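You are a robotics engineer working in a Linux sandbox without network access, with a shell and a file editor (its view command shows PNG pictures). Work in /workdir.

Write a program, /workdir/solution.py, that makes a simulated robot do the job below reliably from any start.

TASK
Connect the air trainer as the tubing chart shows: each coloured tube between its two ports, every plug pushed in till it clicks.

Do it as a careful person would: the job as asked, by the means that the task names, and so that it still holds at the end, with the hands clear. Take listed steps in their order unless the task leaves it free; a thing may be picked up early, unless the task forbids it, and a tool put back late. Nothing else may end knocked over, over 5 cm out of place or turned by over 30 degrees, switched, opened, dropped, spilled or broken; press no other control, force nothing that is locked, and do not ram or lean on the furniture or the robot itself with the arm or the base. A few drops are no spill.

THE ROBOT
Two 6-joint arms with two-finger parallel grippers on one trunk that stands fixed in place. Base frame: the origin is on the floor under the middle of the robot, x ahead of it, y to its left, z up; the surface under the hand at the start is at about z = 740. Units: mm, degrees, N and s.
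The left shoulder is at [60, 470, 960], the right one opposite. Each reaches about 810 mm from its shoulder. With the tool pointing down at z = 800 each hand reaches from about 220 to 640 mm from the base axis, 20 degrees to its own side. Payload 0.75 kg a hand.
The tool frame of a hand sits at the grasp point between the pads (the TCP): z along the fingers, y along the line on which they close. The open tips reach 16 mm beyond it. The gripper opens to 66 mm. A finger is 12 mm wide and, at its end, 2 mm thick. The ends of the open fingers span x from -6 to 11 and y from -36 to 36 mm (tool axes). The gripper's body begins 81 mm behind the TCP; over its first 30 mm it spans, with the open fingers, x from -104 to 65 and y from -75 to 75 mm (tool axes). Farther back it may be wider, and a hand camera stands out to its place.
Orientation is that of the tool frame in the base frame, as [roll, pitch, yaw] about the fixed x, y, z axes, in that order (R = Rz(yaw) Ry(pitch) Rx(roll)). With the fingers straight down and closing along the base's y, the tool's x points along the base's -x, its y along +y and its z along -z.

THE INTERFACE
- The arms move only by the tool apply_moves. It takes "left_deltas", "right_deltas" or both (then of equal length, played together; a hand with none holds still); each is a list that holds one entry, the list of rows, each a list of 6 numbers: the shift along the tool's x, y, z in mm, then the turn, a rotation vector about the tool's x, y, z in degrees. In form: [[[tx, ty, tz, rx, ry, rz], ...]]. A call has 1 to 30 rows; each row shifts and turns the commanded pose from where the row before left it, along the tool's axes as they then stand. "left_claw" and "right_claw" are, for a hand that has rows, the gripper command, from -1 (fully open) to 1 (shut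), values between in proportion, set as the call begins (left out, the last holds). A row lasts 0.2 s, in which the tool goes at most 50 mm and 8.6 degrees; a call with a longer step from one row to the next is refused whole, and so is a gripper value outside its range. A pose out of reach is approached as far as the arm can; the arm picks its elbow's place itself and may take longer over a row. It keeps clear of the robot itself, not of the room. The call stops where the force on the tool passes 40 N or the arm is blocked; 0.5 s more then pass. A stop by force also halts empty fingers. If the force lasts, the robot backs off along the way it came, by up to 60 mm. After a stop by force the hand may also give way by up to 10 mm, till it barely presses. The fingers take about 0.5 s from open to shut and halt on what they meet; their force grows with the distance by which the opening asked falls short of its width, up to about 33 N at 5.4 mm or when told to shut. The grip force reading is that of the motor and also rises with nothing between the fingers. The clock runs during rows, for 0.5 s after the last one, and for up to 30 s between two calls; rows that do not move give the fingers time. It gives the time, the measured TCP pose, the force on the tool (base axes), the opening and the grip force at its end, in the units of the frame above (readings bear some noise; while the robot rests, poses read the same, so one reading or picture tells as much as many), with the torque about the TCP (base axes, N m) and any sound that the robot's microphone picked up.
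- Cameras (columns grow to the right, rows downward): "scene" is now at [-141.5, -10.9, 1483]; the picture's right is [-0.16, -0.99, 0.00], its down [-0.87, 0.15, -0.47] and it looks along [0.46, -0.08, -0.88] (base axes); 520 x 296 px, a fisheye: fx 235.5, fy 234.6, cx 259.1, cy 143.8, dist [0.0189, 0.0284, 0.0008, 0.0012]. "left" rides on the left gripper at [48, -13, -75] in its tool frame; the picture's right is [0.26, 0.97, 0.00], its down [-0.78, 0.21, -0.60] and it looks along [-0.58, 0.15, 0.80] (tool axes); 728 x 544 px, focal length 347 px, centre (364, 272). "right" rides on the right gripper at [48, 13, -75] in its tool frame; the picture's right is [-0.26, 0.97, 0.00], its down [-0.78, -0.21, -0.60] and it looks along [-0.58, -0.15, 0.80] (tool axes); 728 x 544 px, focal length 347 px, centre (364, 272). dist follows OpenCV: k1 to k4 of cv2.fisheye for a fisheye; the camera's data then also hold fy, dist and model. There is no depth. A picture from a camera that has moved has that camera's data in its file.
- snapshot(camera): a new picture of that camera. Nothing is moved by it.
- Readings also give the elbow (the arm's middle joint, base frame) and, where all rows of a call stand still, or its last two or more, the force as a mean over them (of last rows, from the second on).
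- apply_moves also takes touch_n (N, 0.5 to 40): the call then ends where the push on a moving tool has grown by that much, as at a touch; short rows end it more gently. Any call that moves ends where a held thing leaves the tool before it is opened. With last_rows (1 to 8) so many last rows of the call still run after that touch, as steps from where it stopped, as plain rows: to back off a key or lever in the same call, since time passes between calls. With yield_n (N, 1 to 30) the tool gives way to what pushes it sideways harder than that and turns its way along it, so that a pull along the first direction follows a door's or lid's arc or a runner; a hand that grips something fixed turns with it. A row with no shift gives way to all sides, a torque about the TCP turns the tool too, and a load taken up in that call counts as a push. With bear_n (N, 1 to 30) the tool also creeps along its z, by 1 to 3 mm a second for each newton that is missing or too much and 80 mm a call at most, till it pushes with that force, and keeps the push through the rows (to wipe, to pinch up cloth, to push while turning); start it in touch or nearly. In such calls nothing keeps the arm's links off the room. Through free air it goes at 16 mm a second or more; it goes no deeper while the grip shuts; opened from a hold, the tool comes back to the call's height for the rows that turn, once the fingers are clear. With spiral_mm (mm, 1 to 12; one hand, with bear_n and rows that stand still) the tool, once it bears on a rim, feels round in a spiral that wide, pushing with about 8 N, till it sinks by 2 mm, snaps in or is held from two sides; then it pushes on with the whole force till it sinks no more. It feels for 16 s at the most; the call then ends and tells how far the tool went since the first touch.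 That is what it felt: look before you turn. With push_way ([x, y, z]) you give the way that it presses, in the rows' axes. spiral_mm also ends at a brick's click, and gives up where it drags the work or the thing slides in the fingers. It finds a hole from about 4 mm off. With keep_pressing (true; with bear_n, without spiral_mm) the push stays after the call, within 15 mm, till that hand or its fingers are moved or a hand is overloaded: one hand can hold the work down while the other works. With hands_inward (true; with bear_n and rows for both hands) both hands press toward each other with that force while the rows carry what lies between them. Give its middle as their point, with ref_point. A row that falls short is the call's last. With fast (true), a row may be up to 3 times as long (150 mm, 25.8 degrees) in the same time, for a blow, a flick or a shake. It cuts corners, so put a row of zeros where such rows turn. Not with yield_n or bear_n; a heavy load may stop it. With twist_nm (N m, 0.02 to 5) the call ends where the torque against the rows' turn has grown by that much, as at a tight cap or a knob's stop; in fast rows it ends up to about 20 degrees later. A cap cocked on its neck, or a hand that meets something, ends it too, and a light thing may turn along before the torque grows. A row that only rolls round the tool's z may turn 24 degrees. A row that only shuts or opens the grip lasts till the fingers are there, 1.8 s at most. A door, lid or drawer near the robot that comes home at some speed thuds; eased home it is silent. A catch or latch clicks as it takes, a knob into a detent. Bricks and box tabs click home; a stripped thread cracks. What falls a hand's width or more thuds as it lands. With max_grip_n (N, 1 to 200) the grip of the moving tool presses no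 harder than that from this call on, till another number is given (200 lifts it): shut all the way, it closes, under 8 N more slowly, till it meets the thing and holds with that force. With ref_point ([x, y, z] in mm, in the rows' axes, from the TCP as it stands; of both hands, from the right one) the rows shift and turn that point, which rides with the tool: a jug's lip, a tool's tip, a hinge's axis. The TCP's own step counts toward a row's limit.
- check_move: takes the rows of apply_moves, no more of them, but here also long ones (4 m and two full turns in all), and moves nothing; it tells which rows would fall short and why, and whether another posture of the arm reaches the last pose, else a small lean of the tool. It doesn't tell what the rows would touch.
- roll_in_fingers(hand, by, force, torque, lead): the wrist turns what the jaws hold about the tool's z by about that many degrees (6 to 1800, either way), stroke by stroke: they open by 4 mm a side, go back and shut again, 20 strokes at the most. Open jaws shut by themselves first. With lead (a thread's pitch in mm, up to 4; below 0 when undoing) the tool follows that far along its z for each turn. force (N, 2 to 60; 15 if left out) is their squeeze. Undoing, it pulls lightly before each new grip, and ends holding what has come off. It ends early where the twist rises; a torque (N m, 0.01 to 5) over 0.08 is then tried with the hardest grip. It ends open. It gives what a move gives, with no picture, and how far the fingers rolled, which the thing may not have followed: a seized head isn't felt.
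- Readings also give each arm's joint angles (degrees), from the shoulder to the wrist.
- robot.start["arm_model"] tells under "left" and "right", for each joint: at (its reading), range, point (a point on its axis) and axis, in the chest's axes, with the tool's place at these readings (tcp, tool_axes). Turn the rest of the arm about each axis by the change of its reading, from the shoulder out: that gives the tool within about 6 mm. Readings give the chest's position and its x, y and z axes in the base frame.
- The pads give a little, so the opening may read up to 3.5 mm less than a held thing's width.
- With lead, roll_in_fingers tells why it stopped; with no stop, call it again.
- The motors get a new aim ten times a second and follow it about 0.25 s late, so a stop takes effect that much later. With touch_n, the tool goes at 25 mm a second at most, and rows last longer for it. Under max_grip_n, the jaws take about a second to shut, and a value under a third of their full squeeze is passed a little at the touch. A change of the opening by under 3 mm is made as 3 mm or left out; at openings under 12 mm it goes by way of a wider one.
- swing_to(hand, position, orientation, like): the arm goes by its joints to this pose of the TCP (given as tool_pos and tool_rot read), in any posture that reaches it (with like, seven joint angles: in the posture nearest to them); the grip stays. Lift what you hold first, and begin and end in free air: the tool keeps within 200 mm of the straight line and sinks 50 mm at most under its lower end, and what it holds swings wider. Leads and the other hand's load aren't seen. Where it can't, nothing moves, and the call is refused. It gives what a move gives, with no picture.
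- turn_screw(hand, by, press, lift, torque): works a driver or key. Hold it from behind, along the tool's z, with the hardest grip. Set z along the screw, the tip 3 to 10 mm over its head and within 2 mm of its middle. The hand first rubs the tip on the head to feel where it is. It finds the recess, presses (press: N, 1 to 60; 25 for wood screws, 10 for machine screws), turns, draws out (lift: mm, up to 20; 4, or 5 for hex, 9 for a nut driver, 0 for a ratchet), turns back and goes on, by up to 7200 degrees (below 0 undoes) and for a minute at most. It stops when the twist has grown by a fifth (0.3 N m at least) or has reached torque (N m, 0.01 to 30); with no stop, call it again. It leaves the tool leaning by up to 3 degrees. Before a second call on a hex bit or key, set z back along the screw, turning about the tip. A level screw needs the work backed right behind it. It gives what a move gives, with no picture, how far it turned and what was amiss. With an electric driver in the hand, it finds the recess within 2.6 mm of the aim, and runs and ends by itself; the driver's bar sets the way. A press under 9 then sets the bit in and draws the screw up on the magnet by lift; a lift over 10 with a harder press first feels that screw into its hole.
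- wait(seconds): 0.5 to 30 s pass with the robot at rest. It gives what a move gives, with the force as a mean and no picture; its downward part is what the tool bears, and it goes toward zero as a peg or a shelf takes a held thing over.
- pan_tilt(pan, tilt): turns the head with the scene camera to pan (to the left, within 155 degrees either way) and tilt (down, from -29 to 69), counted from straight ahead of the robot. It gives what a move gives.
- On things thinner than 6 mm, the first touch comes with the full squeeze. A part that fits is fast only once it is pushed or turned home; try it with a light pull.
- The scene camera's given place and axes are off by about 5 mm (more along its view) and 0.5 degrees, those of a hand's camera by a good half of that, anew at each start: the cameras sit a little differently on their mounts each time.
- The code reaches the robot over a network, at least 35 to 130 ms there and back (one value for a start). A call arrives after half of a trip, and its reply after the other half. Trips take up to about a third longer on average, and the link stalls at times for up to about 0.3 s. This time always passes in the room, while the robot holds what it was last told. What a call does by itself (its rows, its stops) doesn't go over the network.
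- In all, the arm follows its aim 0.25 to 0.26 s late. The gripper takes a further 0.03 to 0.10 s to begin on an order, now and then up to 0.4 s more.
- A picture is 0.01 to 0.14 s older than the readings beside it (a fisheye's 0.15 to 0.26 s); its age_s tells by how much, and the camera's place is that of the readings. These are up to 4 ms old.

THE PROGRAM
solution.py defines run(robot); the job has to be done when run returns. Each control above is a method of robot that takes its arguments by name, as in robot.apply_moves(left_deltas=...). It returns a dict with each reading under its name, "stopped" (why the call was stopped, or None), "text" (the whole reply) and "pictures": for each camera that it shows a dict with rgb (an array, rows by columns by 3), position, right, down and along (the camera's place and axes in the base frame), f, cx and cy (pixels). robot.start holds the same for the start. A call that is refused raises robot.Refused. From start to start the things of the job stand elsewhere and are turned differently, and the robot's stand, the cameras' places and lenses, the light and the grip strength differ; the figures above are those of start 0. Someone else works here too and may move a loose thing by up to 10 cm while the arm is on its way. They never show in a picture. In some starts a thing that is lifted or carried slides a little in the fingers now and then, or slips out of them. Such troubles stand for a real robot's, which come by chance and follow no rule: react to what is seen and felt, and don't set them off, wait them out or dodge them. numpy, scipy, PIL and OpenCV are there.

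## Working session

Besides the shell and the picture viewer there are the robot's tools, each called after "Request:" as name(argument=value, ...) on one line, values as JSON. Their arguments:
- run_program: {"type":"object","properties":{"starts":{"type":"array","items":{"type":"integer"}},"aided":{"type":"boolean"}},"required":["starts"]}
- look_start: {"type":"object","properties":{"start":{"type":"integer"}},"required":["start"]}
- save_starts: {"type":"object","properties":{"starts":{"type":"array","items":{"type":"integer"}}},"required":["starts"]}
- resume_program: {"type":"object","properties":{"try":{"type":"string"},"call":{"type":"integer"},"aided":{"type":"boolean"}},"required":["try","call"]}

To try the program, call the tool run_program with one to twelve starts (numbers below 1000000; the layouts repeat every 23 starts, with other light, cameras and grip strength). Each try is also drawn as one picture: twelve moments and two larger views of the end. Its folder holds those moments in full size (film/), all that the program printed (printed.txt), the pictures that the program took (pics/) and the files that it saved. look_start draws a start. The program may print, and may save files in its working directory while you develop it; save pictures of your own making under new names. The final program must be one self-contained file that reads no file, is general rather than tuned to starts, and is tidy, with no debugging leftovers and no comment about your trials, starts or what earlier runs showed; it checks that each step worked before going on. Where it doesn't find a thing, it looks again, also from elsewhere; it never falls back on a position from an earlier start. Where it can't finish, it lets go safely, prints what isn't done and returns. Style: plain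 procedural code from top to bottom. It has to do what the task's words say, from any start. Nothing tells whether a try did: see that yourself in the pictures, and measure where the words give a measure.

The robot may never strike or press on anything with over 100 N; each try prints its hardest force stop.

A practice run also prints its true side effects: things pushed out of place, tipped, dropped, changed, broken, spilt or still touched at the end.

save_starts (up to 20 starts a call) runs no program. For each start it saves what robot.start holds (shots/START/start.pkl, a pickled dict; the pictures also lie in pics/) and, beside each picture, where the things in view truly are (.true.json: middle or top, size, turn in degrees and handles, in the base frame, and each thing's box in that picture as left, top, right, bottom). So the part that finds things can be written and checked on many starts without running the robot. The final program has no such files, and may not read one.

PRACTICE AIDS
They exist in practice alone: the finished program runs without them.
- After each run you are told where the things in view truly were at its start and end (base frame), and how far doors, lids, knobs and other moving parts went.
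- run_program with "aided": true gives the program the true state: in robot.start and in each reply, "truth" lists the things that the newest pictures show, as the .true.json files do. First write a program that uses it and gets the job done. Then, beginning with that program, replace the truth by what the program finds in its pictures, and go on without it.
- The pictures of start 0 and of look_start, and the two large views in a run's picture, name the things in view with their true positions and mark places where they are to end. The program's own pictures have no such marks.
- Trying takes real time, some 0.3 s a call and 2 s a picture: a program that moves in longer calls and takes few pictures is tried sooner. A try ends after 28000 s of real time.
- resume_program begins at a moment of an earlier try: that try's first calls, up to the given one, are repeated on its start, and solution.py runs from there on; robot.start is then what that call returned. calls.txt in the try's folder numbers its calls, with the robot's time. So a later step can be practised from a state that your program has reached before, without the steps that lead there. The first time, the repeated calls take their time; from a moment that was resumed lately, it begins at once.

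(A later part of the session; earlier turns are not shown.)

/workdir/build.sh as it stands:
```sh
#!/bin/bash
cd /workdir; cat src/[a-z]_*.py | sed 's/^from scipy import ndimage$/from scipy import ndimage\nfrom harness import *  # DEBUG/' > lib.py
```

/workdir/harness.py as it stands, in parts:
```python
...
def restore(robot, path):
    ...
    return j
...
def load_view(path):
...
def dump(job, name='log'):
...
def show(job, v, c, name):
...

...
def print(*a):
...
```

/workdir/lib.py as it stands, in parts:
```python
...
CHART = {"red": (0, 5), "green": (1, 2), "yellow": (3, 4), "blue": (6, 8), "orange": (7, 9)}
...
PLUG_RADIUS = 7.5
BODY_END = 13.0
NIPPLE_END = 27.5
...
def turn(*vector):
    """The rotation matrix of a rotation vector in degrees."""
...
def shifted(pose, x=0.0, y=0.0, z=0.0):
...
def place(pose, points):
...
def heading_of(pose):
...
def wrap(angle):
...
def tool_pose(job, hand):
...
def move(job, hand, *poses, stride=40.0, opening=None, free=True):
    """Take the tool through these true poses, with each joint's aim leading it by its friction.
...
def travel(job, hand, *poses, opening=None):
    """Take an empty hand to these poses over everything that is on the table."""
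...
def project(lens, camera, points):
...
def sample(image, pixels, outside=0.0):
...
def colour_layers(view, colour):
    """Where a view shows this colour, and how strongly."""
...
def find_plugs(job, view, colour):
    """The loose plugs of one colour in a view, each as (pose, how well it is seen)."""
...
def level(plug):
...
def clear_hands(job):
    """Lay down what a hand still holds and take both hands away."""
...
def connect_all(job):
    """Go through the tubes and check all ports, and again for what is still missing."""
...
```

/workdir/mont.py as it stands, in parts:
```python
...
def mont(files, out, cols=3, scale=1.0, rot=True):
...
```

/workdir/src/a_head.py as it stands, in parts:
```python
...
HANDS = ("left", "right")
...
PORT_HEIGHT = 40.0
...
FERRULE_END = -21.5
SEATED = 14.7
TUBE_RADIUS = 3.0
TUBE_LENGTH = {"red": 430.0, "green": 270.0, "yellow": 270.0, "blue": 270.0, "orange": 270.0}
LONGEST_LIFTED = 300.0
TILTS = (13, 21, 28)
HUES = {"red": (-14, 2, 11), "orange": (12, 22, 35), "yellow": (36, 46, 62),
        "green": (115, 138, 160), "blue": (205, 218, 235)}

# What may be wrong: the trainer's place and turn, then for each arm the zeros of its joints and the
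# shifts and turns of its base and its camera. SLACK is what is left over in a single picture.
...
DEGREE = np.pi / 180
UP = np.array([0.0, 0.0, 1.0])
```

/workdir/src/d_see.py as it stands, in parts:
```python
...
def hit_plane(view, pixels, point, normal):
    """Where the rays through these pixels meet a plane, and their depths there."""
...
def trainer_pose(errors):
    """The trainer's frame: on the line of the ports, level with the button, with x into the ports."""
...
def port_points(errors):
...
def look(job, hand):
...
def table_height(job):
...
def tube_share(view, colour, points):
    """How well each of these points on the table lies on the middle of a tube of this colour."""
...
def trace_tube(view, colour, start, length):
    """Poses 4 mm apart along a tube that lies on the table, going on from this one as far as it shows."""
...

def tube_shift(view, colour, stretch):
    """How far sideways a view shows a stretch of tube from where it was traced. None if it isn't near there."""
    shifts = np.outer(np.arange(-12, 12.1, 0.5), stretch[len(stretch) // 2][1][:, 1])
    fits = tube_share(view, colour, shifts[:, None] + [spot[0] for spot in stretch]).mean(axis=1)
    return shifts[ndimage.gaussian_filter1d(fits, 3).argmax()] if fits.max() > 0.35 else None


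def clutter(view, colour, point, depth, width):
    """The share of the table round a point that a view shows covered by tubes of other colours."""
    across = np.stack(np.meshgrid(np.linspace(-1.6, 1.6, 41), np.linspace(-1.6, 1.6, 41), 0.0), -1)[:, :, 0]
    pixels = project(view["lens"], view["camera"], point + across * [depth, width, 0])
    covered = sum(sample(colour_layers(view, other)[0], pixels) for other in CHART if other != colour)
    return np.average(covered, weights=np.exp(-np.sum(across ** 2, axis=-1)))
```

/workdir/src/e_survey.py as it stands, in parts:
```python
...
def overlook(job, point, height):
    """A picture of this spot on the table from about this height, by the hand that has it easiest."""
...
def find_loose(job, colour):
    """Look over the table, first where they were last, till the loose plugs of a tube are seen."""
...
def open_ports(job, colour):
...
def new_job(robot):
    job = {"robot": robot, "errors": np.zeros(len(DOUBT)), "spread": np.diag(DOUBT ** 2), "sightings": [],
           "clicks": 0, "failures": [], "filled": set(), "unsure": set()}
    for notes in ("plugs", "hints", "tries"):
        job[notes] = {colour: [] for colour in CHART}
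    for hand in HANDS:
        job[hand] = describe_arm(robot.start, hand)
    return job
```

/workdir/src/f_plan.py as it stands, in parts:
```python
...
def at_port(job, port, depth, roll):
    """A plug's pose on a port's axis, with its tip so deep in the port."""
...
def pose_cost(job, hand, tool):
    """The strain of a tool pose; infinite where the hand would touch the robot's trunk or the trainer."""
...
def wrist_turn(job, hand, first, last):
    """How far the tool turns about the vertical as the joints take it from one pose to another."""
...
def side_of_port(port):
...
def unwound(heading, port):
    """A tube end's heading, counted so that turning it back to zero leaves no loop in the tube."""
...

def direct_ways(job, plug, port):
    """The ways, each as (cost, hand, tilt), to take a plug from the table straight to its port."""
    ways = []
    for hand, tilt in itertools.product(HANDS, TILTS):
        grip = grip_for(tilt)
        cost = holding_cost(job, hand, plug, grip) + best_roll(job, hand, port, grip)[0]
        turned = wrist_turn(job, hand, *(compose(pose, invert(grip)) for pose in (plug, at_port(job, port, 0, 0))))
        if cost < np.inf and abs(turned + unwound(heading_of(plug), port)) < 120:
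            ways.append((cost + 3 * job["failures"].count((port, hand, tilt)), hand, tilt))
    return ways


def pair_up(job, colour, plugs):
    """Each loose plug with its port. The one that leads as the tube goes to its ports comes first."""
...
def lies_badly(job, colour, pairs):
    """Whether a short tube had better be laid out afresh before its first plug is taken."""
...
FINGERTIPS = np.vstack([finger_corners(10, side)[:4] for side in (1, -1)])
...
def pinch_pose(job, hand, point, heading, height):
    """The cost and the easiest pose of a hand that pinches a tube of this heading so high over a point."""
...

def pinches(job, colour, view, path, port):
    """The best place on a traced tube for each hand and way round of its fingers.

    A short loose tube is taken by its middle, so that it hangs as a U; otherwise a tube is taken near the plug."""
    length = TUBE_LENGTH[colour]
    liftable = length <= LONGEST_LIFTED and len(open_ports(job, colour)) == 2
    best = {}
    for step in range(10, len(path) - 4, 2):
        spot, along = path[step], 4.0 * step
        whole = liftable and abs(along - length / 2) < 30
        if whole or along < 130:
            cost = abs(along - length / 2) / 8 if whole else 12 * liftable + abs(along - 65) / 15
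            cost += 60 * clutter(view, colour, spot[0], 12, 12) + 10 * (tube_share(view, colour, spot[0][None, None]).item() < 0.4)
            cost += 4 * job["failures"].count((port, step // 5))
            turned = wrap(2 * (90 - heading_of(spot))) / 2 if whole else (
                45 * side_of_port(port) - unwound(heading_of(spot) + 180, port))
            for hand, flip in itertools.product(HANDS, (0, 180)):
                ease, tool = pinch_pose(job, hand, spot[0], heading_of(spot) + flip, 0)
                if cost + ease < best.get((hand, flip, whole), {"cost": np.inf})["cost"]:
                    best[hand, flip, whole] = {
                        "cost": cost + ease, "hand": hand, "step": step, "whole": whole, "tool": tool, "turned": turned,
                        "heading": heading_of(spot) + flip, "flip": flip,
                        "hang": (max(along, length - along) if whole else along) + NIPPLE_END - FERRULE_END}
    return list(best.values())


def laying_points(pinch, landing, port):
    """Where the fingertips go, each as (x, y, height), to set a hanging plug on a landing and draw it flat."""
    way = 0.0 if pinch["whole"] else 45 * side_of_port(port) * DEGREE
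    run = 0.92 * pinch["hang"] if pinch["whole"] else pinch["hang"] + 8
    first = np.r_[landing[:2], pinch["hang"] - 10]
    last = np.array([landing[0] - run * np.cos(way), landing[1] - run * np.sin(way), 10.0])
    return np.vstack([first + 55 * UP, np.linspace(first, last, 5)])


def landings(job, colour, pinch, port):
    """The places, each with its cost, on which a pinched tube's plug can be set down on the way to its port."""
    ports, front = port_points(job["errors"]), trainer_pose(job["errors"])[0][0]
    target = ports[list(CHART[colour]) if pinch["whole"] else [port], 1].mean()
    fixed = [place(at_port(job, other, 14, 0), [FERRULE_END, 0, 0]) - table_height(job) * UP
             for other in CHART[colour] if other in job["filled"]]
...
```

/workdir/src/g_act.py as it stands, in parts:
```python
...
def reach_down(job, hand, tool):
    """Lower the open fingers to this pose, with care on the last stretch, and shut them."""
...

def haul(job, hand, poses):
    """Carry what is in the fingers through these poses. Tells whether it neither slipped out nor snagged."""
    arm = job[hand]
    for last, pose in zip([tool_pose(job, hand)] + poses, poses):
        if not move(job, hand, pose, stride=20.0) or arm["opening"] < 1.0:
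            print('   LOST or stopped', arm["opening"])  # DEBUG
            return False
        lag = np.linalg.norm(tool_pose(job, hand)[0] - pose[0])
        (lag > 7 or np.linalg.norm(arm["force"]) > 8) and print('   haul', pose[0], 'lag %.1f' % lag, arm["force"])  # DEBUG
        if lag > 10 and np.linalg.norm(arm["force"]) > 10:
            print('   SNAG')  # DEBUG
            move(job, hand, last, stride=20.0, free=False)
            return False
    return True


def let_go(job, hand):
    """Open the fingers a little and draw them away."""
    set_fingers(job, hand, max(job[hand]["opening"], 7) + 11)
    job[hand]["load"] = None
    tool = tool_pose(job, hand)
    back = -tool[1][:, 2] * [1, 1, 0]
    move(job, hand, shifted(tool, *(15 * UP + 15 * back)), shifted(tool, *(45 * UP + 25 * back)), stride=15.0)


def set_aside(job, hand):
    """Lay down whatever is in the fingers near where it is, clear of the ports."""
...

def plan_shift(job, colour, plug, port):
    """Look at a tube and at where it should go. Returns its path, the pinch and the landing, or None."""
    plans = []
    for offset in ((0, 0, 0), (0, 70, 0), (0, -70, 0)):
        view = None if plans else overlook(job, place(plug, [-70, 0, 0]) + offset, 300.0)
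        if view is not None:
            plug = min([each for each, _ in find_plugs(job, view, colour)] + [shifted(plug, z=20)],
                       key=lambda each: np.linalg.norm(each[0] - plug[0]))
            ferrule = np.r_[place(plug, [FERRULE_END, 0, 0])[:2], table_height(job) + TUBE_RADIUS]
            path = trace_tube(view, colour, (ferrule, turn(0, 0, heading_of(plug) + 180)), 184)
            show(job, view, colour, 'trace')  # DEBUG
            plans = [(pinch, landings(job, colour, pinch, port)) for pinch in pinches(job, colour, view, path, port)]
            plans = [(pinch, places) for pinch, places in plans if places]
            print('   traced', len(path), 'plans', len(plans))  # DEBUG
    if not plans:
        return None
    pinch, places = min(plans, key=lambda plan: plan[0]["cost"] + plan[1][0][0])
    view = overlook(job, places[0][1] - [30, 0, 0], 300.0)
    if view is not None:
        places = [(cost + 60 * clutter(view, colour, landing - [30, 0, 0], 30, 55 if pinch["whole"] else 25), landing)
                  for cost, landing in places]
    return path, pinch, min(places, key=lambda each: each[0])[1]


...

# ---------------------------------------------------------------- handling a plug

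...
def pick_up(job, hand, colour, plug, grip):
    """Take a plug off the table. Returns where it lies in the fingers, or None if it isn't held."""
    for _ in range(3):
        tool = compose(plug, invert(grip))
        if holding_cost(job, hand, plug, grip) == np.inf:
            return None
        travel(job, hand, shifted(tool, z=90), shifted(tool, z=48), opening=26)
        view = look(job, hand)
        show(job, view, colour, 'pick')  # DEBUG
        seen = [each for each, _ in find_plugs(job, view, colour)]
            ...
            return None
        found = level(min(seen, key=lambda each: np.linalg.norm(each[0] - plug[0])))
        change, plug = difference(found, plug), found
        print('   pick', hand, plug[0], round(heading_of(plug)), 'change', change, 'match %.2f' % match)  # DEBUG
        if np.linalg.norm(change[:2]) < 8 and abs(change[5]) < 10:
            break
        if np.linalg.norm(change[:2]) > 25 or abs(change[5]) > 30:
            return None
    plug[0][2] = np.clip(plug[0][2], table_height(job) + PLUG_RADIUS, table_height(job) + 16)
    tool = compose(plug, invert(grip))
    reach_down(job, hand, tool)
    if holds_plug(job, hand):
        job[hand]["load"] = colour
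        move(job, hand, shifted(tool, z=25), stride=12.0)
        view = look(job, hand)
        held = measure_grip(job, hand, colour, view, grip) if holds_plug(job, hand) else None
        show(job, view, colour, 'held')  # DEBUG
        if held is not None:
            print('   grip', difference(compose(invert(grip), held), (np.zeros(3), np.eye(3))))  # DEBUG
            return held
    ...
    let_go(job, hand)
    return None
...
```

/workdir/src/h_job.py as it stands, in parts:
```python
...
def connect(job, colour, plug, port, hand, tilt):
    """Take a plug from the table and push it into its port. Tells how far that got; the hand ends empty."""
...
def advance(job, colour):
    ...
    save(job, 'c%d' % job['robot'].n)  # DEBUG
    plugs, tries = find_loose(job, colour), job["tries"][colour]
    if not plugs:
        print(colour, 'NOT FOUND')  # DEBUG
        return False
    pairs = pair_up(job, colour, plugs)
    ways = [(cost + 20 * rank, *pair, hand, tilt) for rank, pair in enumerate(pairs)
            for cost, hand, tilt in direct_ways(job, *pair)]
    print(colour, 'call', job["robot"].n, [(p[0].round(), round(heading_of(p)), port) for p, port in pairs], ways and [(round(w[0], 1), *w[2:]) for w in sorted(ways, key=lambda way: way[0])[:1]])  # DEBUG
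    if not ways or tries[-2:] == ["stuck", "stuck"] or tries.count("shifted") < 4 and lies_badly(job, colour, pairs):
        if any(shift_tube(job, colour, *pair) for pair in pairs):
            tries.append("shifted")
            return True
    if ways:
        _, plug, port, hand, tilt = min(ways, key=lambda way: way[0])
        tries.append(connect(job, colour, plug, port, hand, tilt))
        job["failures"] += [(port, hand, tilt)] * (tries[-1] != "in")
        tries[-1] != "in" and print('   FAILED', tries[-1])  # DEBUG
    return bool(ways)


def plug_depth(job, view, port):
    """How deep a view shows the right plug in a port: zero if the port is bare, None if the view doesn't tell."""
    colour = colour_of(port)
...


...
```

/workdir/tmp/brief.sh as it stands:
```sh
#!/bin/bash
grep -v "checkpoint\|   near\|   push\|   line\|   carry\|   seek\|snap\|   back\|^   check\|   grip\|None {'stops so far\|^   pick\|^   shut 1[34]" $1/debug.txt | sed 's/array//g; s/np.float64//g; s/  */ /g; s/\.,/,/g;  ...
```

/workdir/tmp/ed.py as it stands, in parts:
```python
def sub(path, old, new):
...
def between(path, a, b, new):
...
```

```bash
cd /workdir; awk '/green call 84/,/green call 146/' runs/027_start8/debug.txt | sed 's/array//g; s/np.float64//g; s/  */ /g' | cut -c1-120; grep -n -i "stop\|limit" runs/027_start21/debug.txt runs/027_start21/calls.txt | head; awk '/blue call 428/,/blue call 444/' runs/027_start9/debug.txt | sed 's/array//g; s/np.float64//g; s/  */ /g' | cut -c1-120; python tmp/v3.py 027s8 4 0.47 84 85 90 98 99 104 110 140 146 349 350 356
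```

```text
green call 84 [(([376., 258., 751.]), -13, 2)] [((1.5), 2, 'left', 13)]
 pick left [377.1 259.4 746.9] -13 change [ 0.9 1. -3.9 0. 0. -0.6] match 0.99
 shut 14.5 miss [ 0.6 0.1 0.9 -0.2 -0.3 0.1]
 FAILED stuck
checkpoint c95 at call 95
green call 98 [(([395., 253., 751.]), -59, 2)] [((1.8), 2, 'left', 21)]
 pick left [394.5 254. 748.7] -59 change [-0.1 0.8 -2.1 0. 0. 0.3] match 0.89
 shut 14.8 miss [-1. 0. 0.5 0. 0.2 -0.1]
 grip [ 2.3 -0.9 -0.9 1.5 -7.8 -2.5]
 line -38 True grip change [-0.3 -0. 0.1 0.1 -1.5 -0.8] tip [-39.2 -0.3 -4.1]
 line -24 True grip change [-0. 0.1 -0. 0.4 -1.3 -0.3] tip [-23.8 0.1 -4.1]
 near -2.5 [-2.7 -0.7 0.1] [-4. 1.5 0.7]
 near 2.5 [ 2.9 -0.2 0.4] [-5.3 1.7 0.4]
 push 10.0 [0. 0.] [ 5.8 -0.7 1.2] [-10.6 0.9 -4.5] [-0.1 -0.5 -0.1] 0
 push 11.0 [0. 0.] [ 6.1 -0.8 1.2] [-17.9 2.9 -2.6] [-0. -0.3 -0.1] 0
 push 15.0 [1.5 0. ] [ 6.4 -0.9 0.9] [-24.2 4.1 -3.2] [-0.1 -0.5 -0.2] 0
 push 19.0 [1.5 0. ] [ 6.7 -1.1 0.8] [-30. 4.5 -0.7] [-0.3 -0.4 -0.1] 0
 push 22.0 [-1.5 0. ] [16.8 -0.3 2.2] [-21.2 1. 0.1] [-0.2 -0.8 0.5] 0
 push 22.0 [-1.5 0. ] [20.2 -0.5 2.1] [-34. 5.6 0.9] [-0.3 -0.5 -0.1] 0
 back 0 [19.8 0.2 2.2] [ 2.3 0.2 -8.2]
 back 3 [19.6 0.4 2.2] [ 6. 0.3 -7.5]
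 back 5 [19.5 0.4 2.2] [ 8.6 -0.8 -3.7]
 back 7 [19.2 0.4 2.2] [11.7 -2.6 -3.6]
 back 9 [ 4.1 -7.6 -3.1] [ 0.6 -0.2 0. ]
 back 12 [-20.7 -5.2 -15.8] [ 5.1 -1.8 -2.3]
 check [2] {1: 15.1, 2: 0.0}
 FAILED missed
checkpoint c144 at call 144
green call 146 [(([424., 290., 752.]), -38, 2)] [((4.2), 2, 'left', 13)]
runs/027_start21/debug.txt:170:  [call 451] sed its limit at 40 N (the readings are from after the stop) snap
blue call 428 [(([416., 10., 748.]), 92, 6)] [((11.1), 6, 'right', 28)]
 pick right [414.2 8.9 747.7] 92 change [-1.4 -0.6 -0.1 0. 0. 0.1] match 0.99
 shut 13.9 miss [-1.5 0.1 -0.2 -0.1 0.1 0.2]
 grip [ 0.2 -0.5 0.7 2.3 0.1 -0.2]
 FAILED stuck
checkpoint c441 at call 441
blue call 444 [(([415., 6., 747.]), 101, 6)] [((14.1), 6, 'right', 28)]
```

View /workdir/tmp/m.png

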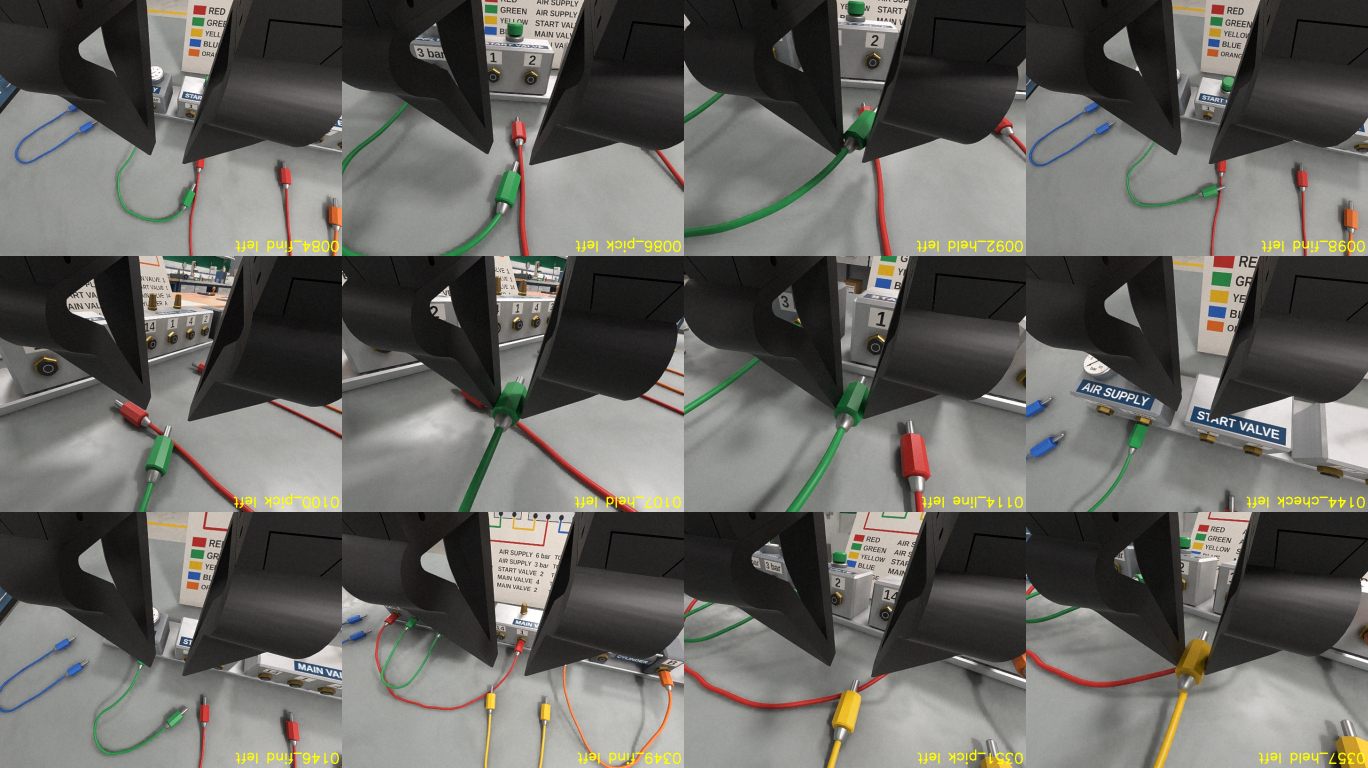

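```bash
cd /workdir; cat tmp/t1.py; cat tmp/ed.py; cat > tmp/v4.py <<'E'
import sys; sys.path.insert(0,'/workdir')
from lib import *; from harness import *; from mont import mont
import glob
# v4.py cols scale run:n ... : montage of kept views of several runs
ims=[]
for a in sys.argv[3:]:
    r,n=a.split(':'); fs=sorted(glob.glob('runs/%s/v/*.pkl'%r.replace('s','_start')))
    f=[f for f in fs if int(f.split('/')[-1][:4])>=int(n)][0]
    j,v,t=load_view(f); im=v['rgb'].astype(np.uint8)[:,:,::-1].copy()
    im=im[::-1,::-1].copy(); cv2.putText(im,r+' '+f.split('/')[-1][:-4]+' '+v['hand'],(5,30),0,1.0,(0,255,255),2); ims.append(im[::-1,::-1].copy())
mont(ims,'tmp/m.png',int(sys.argv[1]),float(sys.argv[2]))
E
python tmp/v4.py 3 0.62 027s7:252 027s3:255 027s3:391 027s9:364 027s7:348 027s3:425; grep -A2 "call 363" runs/027_start9/debug.txt | cut -c1-100
```

```text
import sys,glob,time; sys.path.insert(0,'/workdir')
from lib import *; from harness import load_view; from mont import mont
import builtins,re; print=builtins.print
ims=[]
for d in sorted(glob.glob('runs/%s_start*'%sys.argv[1])):
    log=[(int(m.group(2)),m.group(1)) for m in re.finditer(r'(\w+) call (\d+)',open(d+'/debug.txt').read()) if m.group(1) in CHART]
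    for f in sorted(glob.glob(d+'/v/*trace.pkl')):
        n=int(f.split('/')[-1][:4]); colour=[c for k,c in log if k<=n][-1]
        job,view,_=load_view(f); im=view['rgb'].astype(np.uint8)[:,:,::-1].copy(); t=time.time()
        for plug,q in find_plugs(job,view,colour):
            ferrule = np.r_[place(plug, [FERRULE_END, 0, 0])[:2], table_height(job) + TUBE_RADIUS]
            path = trace_tube(view, colour, (ferrule, turn(0, 0, heading_of(plug) + 180)), 184)
            for p in path: cv2.circle(im,tuple(project(view['lens'],view['camera'],p[0]).round().astype(int).tolist()),1,(255,255,255),-1)
        ims.append(im[:330,160:560])
mont(ims,'tmp/m.png',6,0.66)
def sub(path, old, new):
    path='/workdir/src/'+path; s=open(path).read(); assert s.count(old)==1,(path,old,s.count(old)); open(path,'w').write(s.replace(old,new))
def between(path, a, b, new):
    path='/workdir/src/'+path; s=open(path).read(); i=s.index(a); j=s.index(b,i) if b else len(s); open(path,'w').write(s[:i]+new+s[j:])
blue call 363 [(array([516., 401., 750.]), 17, 8), (array([497., 465., 754.]), 17, 6)] [(np.float64(
   traced 31 plans 2
   shift left near 64 [433.7 375.7 743.2] 17 -62 cost 12.1 to [401.5 -89.1 740.2]
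```

View /workdir/tmp/m.png

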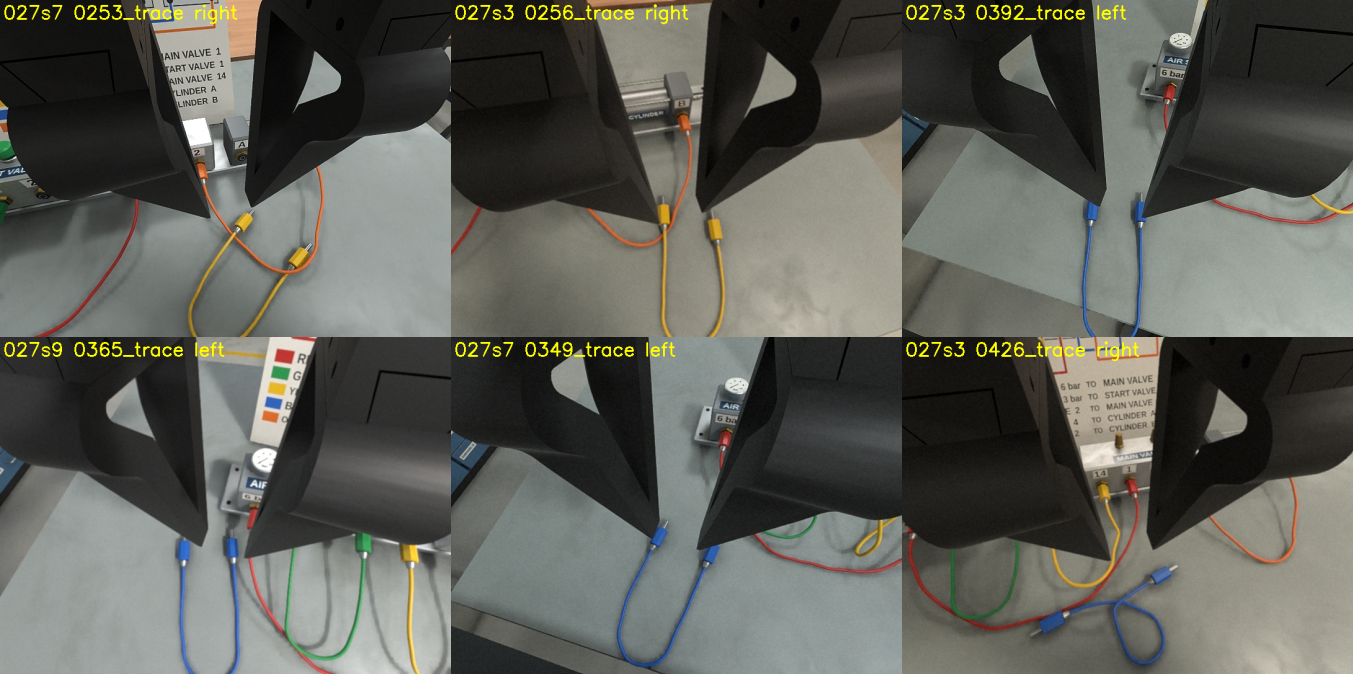

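```bash
cd /workdir; cat > tmp/cov.py <<'E'
import sys,glob,time; sys.path.insert(0,'/workdir')
from lib import *; from harness import load_view; from mont import mont
import builtins,re; print=builtins.print
def cover(view, colour, plug):
    line = np.arange(-BODY_END, NIPPLE_END)
    top = np.c_[line, 0*line, np.where(line < BODY_END, PLUG_RADIUS, 3.0)]
    pixels = project(view["lens"], view["camera"], place(level(plug), np.c_[line,0*line,0*line]))[None]
    f = sum(sample(colour_layers(view, o)[0], pixels)[0] for o in CHART if o != colour)
    own = sample(colour_layers(view, colour)[0], pixels)[0][line > 19]
    return f.sum(), own.sum()
ims=[]; n0=0
for d in sorted(sum([glob.glob('runs/%s_start*'%r) for r in sys.argv[2:]],[])):
    log=[(int(m.group(2)),m.group(1)) for m in re.finditer(r'(\w+) call (\d+)',open(d+'/debug.txt').read()) if m.group(1) in CHART]
    for f in sorted(glob.glob(d+'/v/*%s.pkl'%sys.argv[1])):
        n=int(f.split('/')[-1][:4])
        if sys.argv[1]=='pick': colour=[c for k,c in log if k<=n][-1]
        else:
            cs=[c for k,c in log if k==n]
            if not cs: continue
            colour=cs[0]
        job,view,_=load_view(f)
        for plug,q in find_plugs(job,view,colour):
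            a,b=cover(view,colour,plug); n0+=1
            if a>0.8 or b>1.5:
                im=view['rgb'].astype(np.uint8)[:,:,::-1].copy()
                c=project(view['lens'],view['camera'],plug[0]); r=45*347/np.linalg.norm(plug[0]-view['camera'][0])
                crop=cv2.resize(cv2.getRectSubPix(im,(int(2*r),int(2*r)),tuple(c.tolist())),(200,200))[::-1,::-1].copy()
                cv2.putText(crop,'%s:%d %s'%(d[7:].replace('_start','s'),n,colour[0]),(3,14),0,0.5,(255,255,255),1)
                cv2.putText(crop,'%.1f %.1f q%.2f'%(a,b,q),(3,194),0,0.55,(255,255,255),2)
                ims.append(crop[::-1,::-1].copy())
print(n0,len(ims)); mont(ims[:42],'tmp/m.png',7,0.95)
E
time python tmp/cov.py pick 026 027
```

```text
179 14
real	0m8.666s
user	0m8.563s
sys	0m0.344s
```

View /workdir/tmp/m.png

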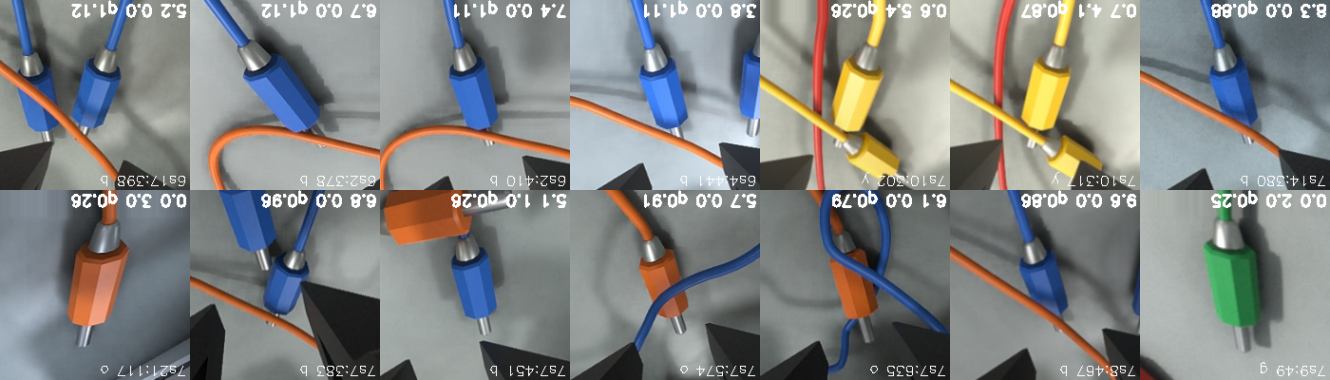

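```bash
cd /workdir; cat > tmp/e28.py <<'E'
import sys; sys.path.insert(0,'/workdir/tmp')
from ed import *
between('d_see.py','def tube_shift(','def clutter(','''def locate_stretch(job, views, colour, stretch):
    """Where two close views show a traced stretch of tube: its shift sideways and its height over the table."""
    middle, rotation = stretch[len(stretch) // 2]
    aside, height = np.meshgrid(np.arange(-24, 24.1, 0.5), np.arange(-15.0, 70, 2))
    shifts = np.outer(aside, rotation[:, 1]) + np.outer(table_height(job) + height - middle[2], UP)
    points = shifts[:, None] + [spot[0] for spot in stretch]
    fits = np.min([tube_share(view, colour, points).mean(axis=1) for view in views], axis=0).reshape(aside.shape)
    best = np.argmax(ndimage.gaussian_filter(fits, (1.5, 4)) - (aside / 60) ** 2 - np.abs(height - TUBE_RADIUS) / 800)
    return (aside.flat[best] * rotation[:, 1], height.flat[best]) if fits.flat[best] > 0.35 else None


def lies_under_tube(view, colour, plug):
    """Whether another tube crosses over a plug's body, so that the fingers would catch it too."""
    pixels = project(view["lens"], view["camera"], place(plug, np.outer(np.arange(-BODY_END, 8), [1, 0, 0])))
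    return sum(sample(colour_layers(view, other)[0], pixels[None]).sum() for other in CHART if other != colour) > 3


''')
sub('e_survey.py','''"clicks": 0, "failures": [], "filled"''','''"clicks": 0, "failures": [], "covered": [], "filled"''')
sub('f_plan.py','''def direct_ways(''','''def known_covered(job, plug):
    return any(np.linalg.norm((plug[0] - spot)[:2]) < 7 for spot in job["covered"])


def direct_ways(''')
between('f_plan.py','def pinches(',None,'''def pinches(job, colour, view, path, port):
    """The best place on a traced tube for each hand and way round of its fingers.

    The path holds the tube's poses by their distance from the loose plug. A short tube with both ends
    loose is taken by its middle, so that it hangs as a U; otherwise a tube is taken near the plug."""
    length = TUBE_LENGTH[colour]
    liftable = length <= LONGEST_LIFTED and len(open_ports(job, colour)) == 2
    best = {}
    for along in range(40, 180, 8):
        whole = liftable and abs(along - length / 2) < 30
        if along - 16 in path and along + 16 in path and (whole or along < 130):
            spot = path[along]
            cost = abs(along - length / 2) / 8 if whole else 12 * liftable + abs(along - 65) / 15
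            cost += 60 * clutter(view, colour, spot[0], 12, 12) + 4 * job["failures"].count((port, along // 20))
            cost += 10 * (tube_share(view, colour, spot[0][None, None]).item() < 0.4)
            turned = wrap(2 * (90 - heading_of(spot))) / 2 if whole else (
                45 * side_of_port(port) - unwound(heading_of(spot) + 180, port))
            for hand, flip in itertools.product(HANDS, (0, 180)):
                ease, tool = pinch_pose(job, hand, spot[0], heading_of(spot) + flip, 0)
                if cost + ease < best.get((hand, flip, whole), {"cost": np.inf})["cost"]:
                    best[hand, flip, whole] = {
                        "cost": cost + ease, "hand": hand, "along": along, "whole": whole, "tool": tool,
                        "heading": heading_of(spot) + flip, "turned": turned,
                        "stretch": [path[each] for each in range(along - 16, along + 17, 4)],
                        "hang": (max(along, length - along) if whole else along) + NIPPLE_END - FERRULE_END}
    return list(best.values())


def laying_points(pinch, landing, port):
    """Where the fingertips go, each as (x, y, height), to set a hanging plug on a landing and draw it flat."""
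    way = 0.0 if pinch["whole"] else 45 * side_of_port(port) * DEGREE
    run = 0.92 * pinch["hang"] if pinch["whole"] else pinch["hang"] + 8
    first = np.r_[landing[:2], pinch["hang"] - 10]
    last = np.array([landing[0] - run * np.cos(way), landing[1] - run * np.sin(way), 10.0])
    return np.vstack([first + 55 * UP, np.linspace(first, last, 5)])


def seated_plugs(job, colour):
    return [at_port(job, port, SEATED, 0) for port in CHART[colour] if port in job["filled"]]


def tethered(job, colour, pinch, points):
    """These places of the fingertips, drawn in so far that the tube stays slack where its other end is seated."""
    for plug in seated_plugs(job, colour):
        end = place(plug, [FERRULE_END, 0, 0]) - table_height(job) * UP
        slack = TUBE_LENGTH[colour] - pinch["along"] - 25
        points = end + (points - end) * np.minimum(1, slack / np.linalg.norm(points - end, axis=1, keepdims=True))
    return points


def landings(job, colour, pinch, port):
    """The places, each with its cost, on which a pinched tube's plug can be set down on the way to its port."""
    ports, front = port_points(job["errors"]), trainer_pose(job["errors"])[0][0]
    target = ports[list(CHART[colour]) if pinch["whole"] else [port], 1].mean()
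    places = []
    for back, aside in itertools.product((85, 70, 125, 165), sorted(range(-400, 401, 20), key=abs)):
        landing = np.array([front - back, target + aside, table_height(job)])
        wanted = laying_points(pinch, landing, port)[[0, -1]]
        points = tethered(job, colour, pinch, wanted)
        cost = abs(aside) / 25 + abs(back - 85) / 20 + np.linalg.norm(points - wanted) / 4
        if cost > min([each[0] for each in places], default=np.inf) + 6 or points[1, 0] < 225:
            continue
        for point in points:
            ease, tool = pinch_pose(job, pinch["hand"], point, pinch["heading"] + pinch["turned"], point[2])
            cost += 0.3 * ease
        if cost < np.inf and abs(wrist_turn(job, pinch["hand"], pinch["tool"], tool) - pinch["turned"]) < 120:
            places.append((cost, landing))
    return sorted(places, key=lambda each: each[0])
''')
between('g_act.py','def haul(','def let_go(','''def haul(job, hand, poses):
    """Carry what is in the fingers through these poses, and back again if it snags. Tells whether it got there."""
    arm, passed = job[hand], [tool_pose(job, hand)]
    for pose in poses:
        through = move(job, hand, pose, stride=20.0)
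        if arm["opening"] < 1.0:
            print('   LOST')  # DEBUG
            return False
        lag, force = np.linalg.norm(tool_pose(job, hand)[0] - pose[0]), np.linalg.norm(arm["force"])
        (lag > 7 or force > 10) and print('   haul', pose[0], 'lag %.1f' % lag, arm["force"])  # DEBUG
        if not through or force > (10 if lag > 8 else 16):
            print('   SNAG')  # DEBUG
            move(job, hand, *passed[::-1], stride=20.0, free=False)
            return False
        passed.append(pose)
    return True


''')
between('g_act.py','def plan_shift(','# ---------------------------------------------------------------- handling a plug','''def tube_from(job, view, colour, plug, seated):
    """A tube as traced from one of its plugs: poses by their distance from its loose end, which they point away from.

    Near a seated plug it hangs between the height of the ports and the table."""
    pixel = project(view["lens"], view["camera"], place(plug, [FERRULE_END, 0, 0]))
    ferrule = hit_plane(view, pixel, UP * (table_height(job) + (PORT_HEIGHT / 2 if seated else TUBE_RADIUS)), UP)[0]
    last = 4 * int(TUBE_LENGTH[colour] / 4)
    path = trace_tube(view, colour, (ferrule, turn(0, 0, heading_of(plug) + 180)), last - 24 if seated else 184)
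    if seated:
        return {last - 4 * step: (point, rotation @ turn(0, 0, 180)) for step, (point, rotation) in enumerate(path)}
    return {4 * step: spot for step, spot in enumerate(path)}


def plan_shift(job, colour, plug, port):
    """Look at a tube, from several places if need be, and at where it should go. Returns the pinch and the landing."""
    ends = [(plug, False)] * (plug is not None) + [(each, True) for each in seated_plugs(job, colour)]
    plans = []
    for (end, seated), (back, aside, height) in itertools.product(ends, TRACING_VIEWS):
        if any(pinch["cost"] < 12 for _, pinch, _ in plans):
            break
        view = overlook(job, place(end, [-back, aside, 0]), height)
        if view is not None:
            show(job, view, colour, 'trace')  # DEBUG
            for pinch in pinches(job, colour, view, tube_from(job, view, colour, end, seated), port):
                places = landings(job, colour, pinch, port)
                plans += [(pinch["cost"] + places[0][0] + 6 * seated, pinch, places)] if places else []
            print('   traced', seated, len(tube_from(job, view, colour, end, seated)), 'plans', len(plans))  # DEBUG
    if not plans:
        return None
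    _, pinch, places = min(plans, key=lambda plan: plan[0])
    view = overlook(job, places[0][1] - [30, 0, 0], 300.0)
    if view is not None:
        places = [(cost + 60 * clutter(view, colour, landing - [30, 0, 0], 30, 55 if pinch["whole"] else 25), landing)
                  for cost, landing in places]
    return pinch, min(places, key=lambda each: each[0])[1]


def pinch_tube(job, colour, pinch):
    """Look at the chosen place on a tube from both sides, and pinch it. Tells whether it is held."""
    hand, tool = pinch["hand"], pinch["tool"]
    aside = 20 * pinch["stretch"][0][1][:, 1]
    travel(job, hand, shifted(tool, *(95 * UP + aside)), shifted(tool, *(65 * UP + aside)), opening=18)
    views = [look(job, hand)]
    show(job, views[-1], colour, 'pinch')  # DEBUG
    move(job, hand, shifted(tool, *(65 * UP - aside)), stride=20.0)
    views.append(look(job, hand))
    show(job, views[-1], colour, 'pinch')  # DEBUG
    found = locate_stretch(job, views, colour, pinch["stretch"])
    print('   aside', found)  # DEBUG
    if found is None:
        return False
    shift, height = found
    tool = shifted(tool, *shift[:2], height - 7 if height > 12 else 0.0)
    if pose_cost(job, hand, tool) == np.inf:
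        return False
    move(job, hand, shifted(tool, z=45), stride=20.0)
    reach_down(job, hand, tool)
    if 1.0 < job[hand]["opening"] < 6.5:
        job[hand]["load"] = colour
        return True
    let_go(job, hand)
    return False


def shift_tube(job, colour, plug, port):
    """Lift a tube till its plug hangs free, and lay it out with the plug pointing at the trainer.

    It goes as near to the port as the hand reaches. Tells whether there was a way to try that."""
    plan = plan_shift(job, colour, plug, port)
    if plan is None:
        return False
    pinch, landing = plan
    hand = pinch["hand"]
    print('   shift', hand, 'whole' if pinch["whole"] else 'near', pinch["along"], pinch["stretch"][4][0], round(pinch["heading"]), round(pinch["turned"]), 'cost %.1f' % pinch["cost"], 'to', landing)  # DEBUG
    job["failures"].append((port, pinch["along"] // 20))
    if not pinch_tube(job, colour, pinch):
        print('   FAILED pinch')  # DEBUG
        return True
    top, *laying = tethered(job, colour, pinch, laying_points(pinch, landing, port))
    low = place(tool_pose(job, hand), FINGERTIPS).mean(axis=0) + (33 - table_height(job)) * UP
    high = low if seated_plugs(job, colour) else np.array([max(low[0], 290.0), low[1], max(low[2], top[2])])
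    shares = np.linspace(0, 1, 2 + int(np.linalg.norm(top - high) / 80 + abs(pinch["turned"]) / 60))
    way = [(point, 0.0) for point in np.linspace(low, high, 1 + int((high[2] - low[2]) / 55), endpoint=False)]
    way += [(high + share * (top - high), share) for share in shares]
    carrying, lowering = ([pinch_pose(job, hand, point, pinch["heading"] + share * pinch["turned"], point[2])[1]
                           for point, share in points] for points in (way, [(point, 1.0) for point in laying]))
    job["plugs"][colour] = []
    if haul(job, hand, [pose for pose in carrying if pose is not None]):
        move(job, hand, *[pose for pose in lowering if pose is not None], stride=12.0, free=False)
        job["hints"][colour].insert(0, landing - [40, 0, 0])
        job["failures"].pop()
        let_go(job, hand)
    else:
        print('   FAILED shift')  # DEBUG
        set_aside(job, hand)
    return True


''')
sub('a_head.py','TILTS = (13, 21, 28)\n','''TILTS = (13, 21, 28)

# From where a tube is looked at: how far behind its plug, how far aside and from what height.
TRACING_VIEWS = ((75, 0, 310), (100, 0, 380), (75, 70, 330), (75, -70, 330))
''')
sub('a_head.py','''"green": (115, 138, 160), "blue": (205, 218, 235)}\n''','''"green": (115, 138, 160), "blue": (205, 218, 235)}\n''')
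sub('g_act.py','''    plug[0][2] = np.clip(''','''    if lies_under_tube(view, colour, plug) and not known_covered(job, plug):
        print('   COVERED')  # DEBUG
        job["covered"].append(plug[0])
        return None
    plug[0][2] = np.clip(''')
sub('g_act.py','''        move(job, hand, shifted(tool, z=25), stride=12.0)
''','''        back = shifted(tool, *(-24 * plug[1][:, 0]))
        tool = back if pose_cost(job, hand, back) < np.inf else tool
        move(job, hand, shifted(tool, z=5), shifted(tool, z=25), stride=12.0)
''')
sub('g_act.py','''    """Take a plug off the table. Returns where it lies in the fingers, or None if it isn't held."""''','''    """Take a plug off the table, drawing its nipple back from under whatever may lie on it.

    Returns where it lies in the fingers, or None if it isn't held."""''')
between('h_job.py','    plugs, tries = find_loose','def plug_depth(','''    plugs, tries = find_loose(job, colour), job["tries"][colour]
    if not plugs:
        print(colour, 'NOT FOUND')  # DEBUG
        return shift_tube(job, colour, None, open_ports(job, colour)[0])
    pairs = pair_up(job, colour, plugs)
    ways = sorted([(known_covered(job, pair[0]), cost + 20 * rank, *pair, hand, tilt) for rank, pair in enumerate(pairs)
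                   for cost, hand, tilt in direct_ways(job, *pair)], key=lambda way: way[:2])
    print(colour, 'call', job["robot"].n, [(p[0].round(), round(heading_of(p)), port) for p, port in pairs], [(w[0], round(w[1], 1), *w[3:]) for w in ways[:1]])  # DEBUG
    hindered = not ways or ways[0][0] or tries[-2:] == ["stuck", "stuck"]
    if hindered or tries.count("shifted") < 3 and lies_badly(job, colour, pairs):
        if any(shift_tube(job, colour, *pair) for pair in pairs):
            tries.append("shifted")
            return True
    if ways:
        _, _, plug, port, hand, tilt = ways[0]
        job["failures"].append((port, hand, tilt))
        tries.append(connect(job, colour, plug, port, hand, tilt))
        tries[-1] != "in" and print('   FAILED', tries[-1])  # DEBUG
    return bool(ways)


''')
E
python tmp/e28.py && sed -n 28,42p src/a_head.py; grep -n "filled\"\]\]" src/*.py
```

```text
# A plug: its x runs from the middle of the eight-sided body towards the nipple.
PLUG_RADIUS = 7.5
BODY_END = 13.0
NIPPLE_END = 27.5
FERRULE_END = -21.5
SEATED = 14.7
TUBE_RADIUS = 3.0
TUBE_LENGTH = {"red": 430.0, "green": 270.0, "yellow": 270.0, "blue": 270.0, "orange": 270.0}
LONGEST_LIFTED = 300.0
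TILTS = (13, 21, 28)

# From where a tube is looked at: how far behind its plug, how far aside and from what height.
TRACING_VIEWS = ((75, 0, 310), (100, 0, 380), (75, 70, 330), (75, -70, 330))
HUES = {"red": (-14, 2, 11), "orange": (12, 22, 35), "yellow": (36, 46, 62),
src/d_see.py:379:        seated = [ports[port] - trainer[1][:, 0] * BODY_END for port in CHART[colour] if port in job["filled"]]
src/e_survey.py:86:    return [port for port in CHART[colour] if port not in job["filled"]]
src/f_plan.py:176:    return [at_port(job, port, SEATED, 0) for port in CHART[colour] if port in job["filled"]]
```

```bash
cd /workdir; python - <<'E'
import sys; sys.path.insert(0,'/workdir/tmp')
from ed import *
sub('a_head.py','''
# From where a tube is looked at: how far behind its plug, how far aside and from what height.
TRACING_VIEWS = ((75, 0, 310), (100, 0, 380), (75, 70, 330), (75, -70, 330))
''','')
sub('a_head.py','''"blue": (205, 218, 235)}
''','''"blue": (205, 218, 235)}

# From where a tube is looked at: how far behind its plug, how far aside and from what height.
TRACING_VIEWS = ((75, 0, 310), (100, 0, 380), (75, 70, 330), (75, -70, 330))
''')
E
./build.sh
cat > tmp/resume.sh <<'E'
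#!/bin/bash
# resume.sh run call : make solution.py go on from a checkpoint
cat > /workdir/solution.py <<P
import sys, builtins, traceback
sys.path.insert(0, '/workdir')
import lib, harness
def run(robot):
    job = harness.restore(robot, '/workdir/runs/$1/c$2.pkl')
    job.setdefault('covered', [])
    try:
        ${3:-pass}
        lib.connect_all(job); lib.clear_hands(job)
    except Exception:
        builtins.print(traceback.format_exc()[-900:])
    finally:
        harness.dump(job)
        builtins.print('FILLED', len(job['filled']), job['unsure'])
P
E
chmod +x tmp/resume.sh; tmp/resume.sh 027_start10 483; sed -n 482,485p runs/027_start10/calls.txt | cut -c1-100
```

```text
482 599.9 s apply_moves
483 600.0 s snapshot
484 602.1 s apply_moves
485 602.3 s snapshot
```

Request:
resume_program(try="027_start10", call=483)

```text
start 10: the program ran to its end; ended at 1140 s after 418 calls; force stops 0; side effects: none; picture: runs/028_start10/film.png
truly, at the start (base frame, mm): red link tube middle [319.0, -60.0, 743.0]; red tube plug middle [423.0, 48.0, 747.0], turned -74.0 degrees; red tube plug middle [464.0, -96.0, 747.0], turned -74.0 degrees; green link tube middle [274.0, 126.0, 743.0]; green tube plug middle [369.0, 123.0, 747.0], turned -113.0 degrees; green tube plug middle [342.0, 60.0, 747.0], turned -113.0 degrees; yellow link tube middle [351.0, -302.0, 743.0]; yellow tube plug middle [435.0, -258.0, 747.0], turned -83.0 degrees; yellow tube plug middle [443.0, -326.0, 747.0], turned -83.0 degrees; blue link tube middle [344.0, 357.0, 743.0]; orange link tube middle [280.0, -113.0, 744.0]; orange tube plug middle [390.0, -91.0, 747.0], turned -95.0 degrees; orange tube plug middle [382.0, -158.0, 747.0], turned -97.0 degrees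; start valve button middle [567.0, 113.0, 830.0], slid to -0.0 (shut 0.0, open 5.0); tubing chart middle [730.0, -7.0, 873.0], turned -92.0 degrees
truly, at the end (base frame, mm): red link tube middle [403.0, 117.0, 757.0]; red tube plug middle [509.0, 272.0, 780.0], turned -90.0 degrees; green link tube middle [422.0, 178.0, 767.0]; green tube plug middle [509.0, 218.0, 780.0], turned -90.0 degrees; green tube plug middle [509.0, 138.0, 780.0], turned -90.0 degrees; yellow link tube middle [493.0, -6.0, 757.0]; yellow tube plug middle [509.0, 9.0, 780.0], turned -90.0 degrees; yellow tube plug middle [502.0, 100.0, 748.0], turned 9.0 degrees; blue link tube middle [428.0, -127.0, 782.0]; blue tube plug middle [509.0, -197.0, 780.0], turned -90.0 degrees; orange link tube middle [412.0, -216.0, 761.0]; orange tube plug middle [510.0, -303.0, 780.0], turned -90.0 degrees
truly, parts that move: start valve button slides from 0 (shut) to 5 (open) mm: -0 at the start, -0 to -0 on the way, -0 at the end
FILLED 9 set()
```

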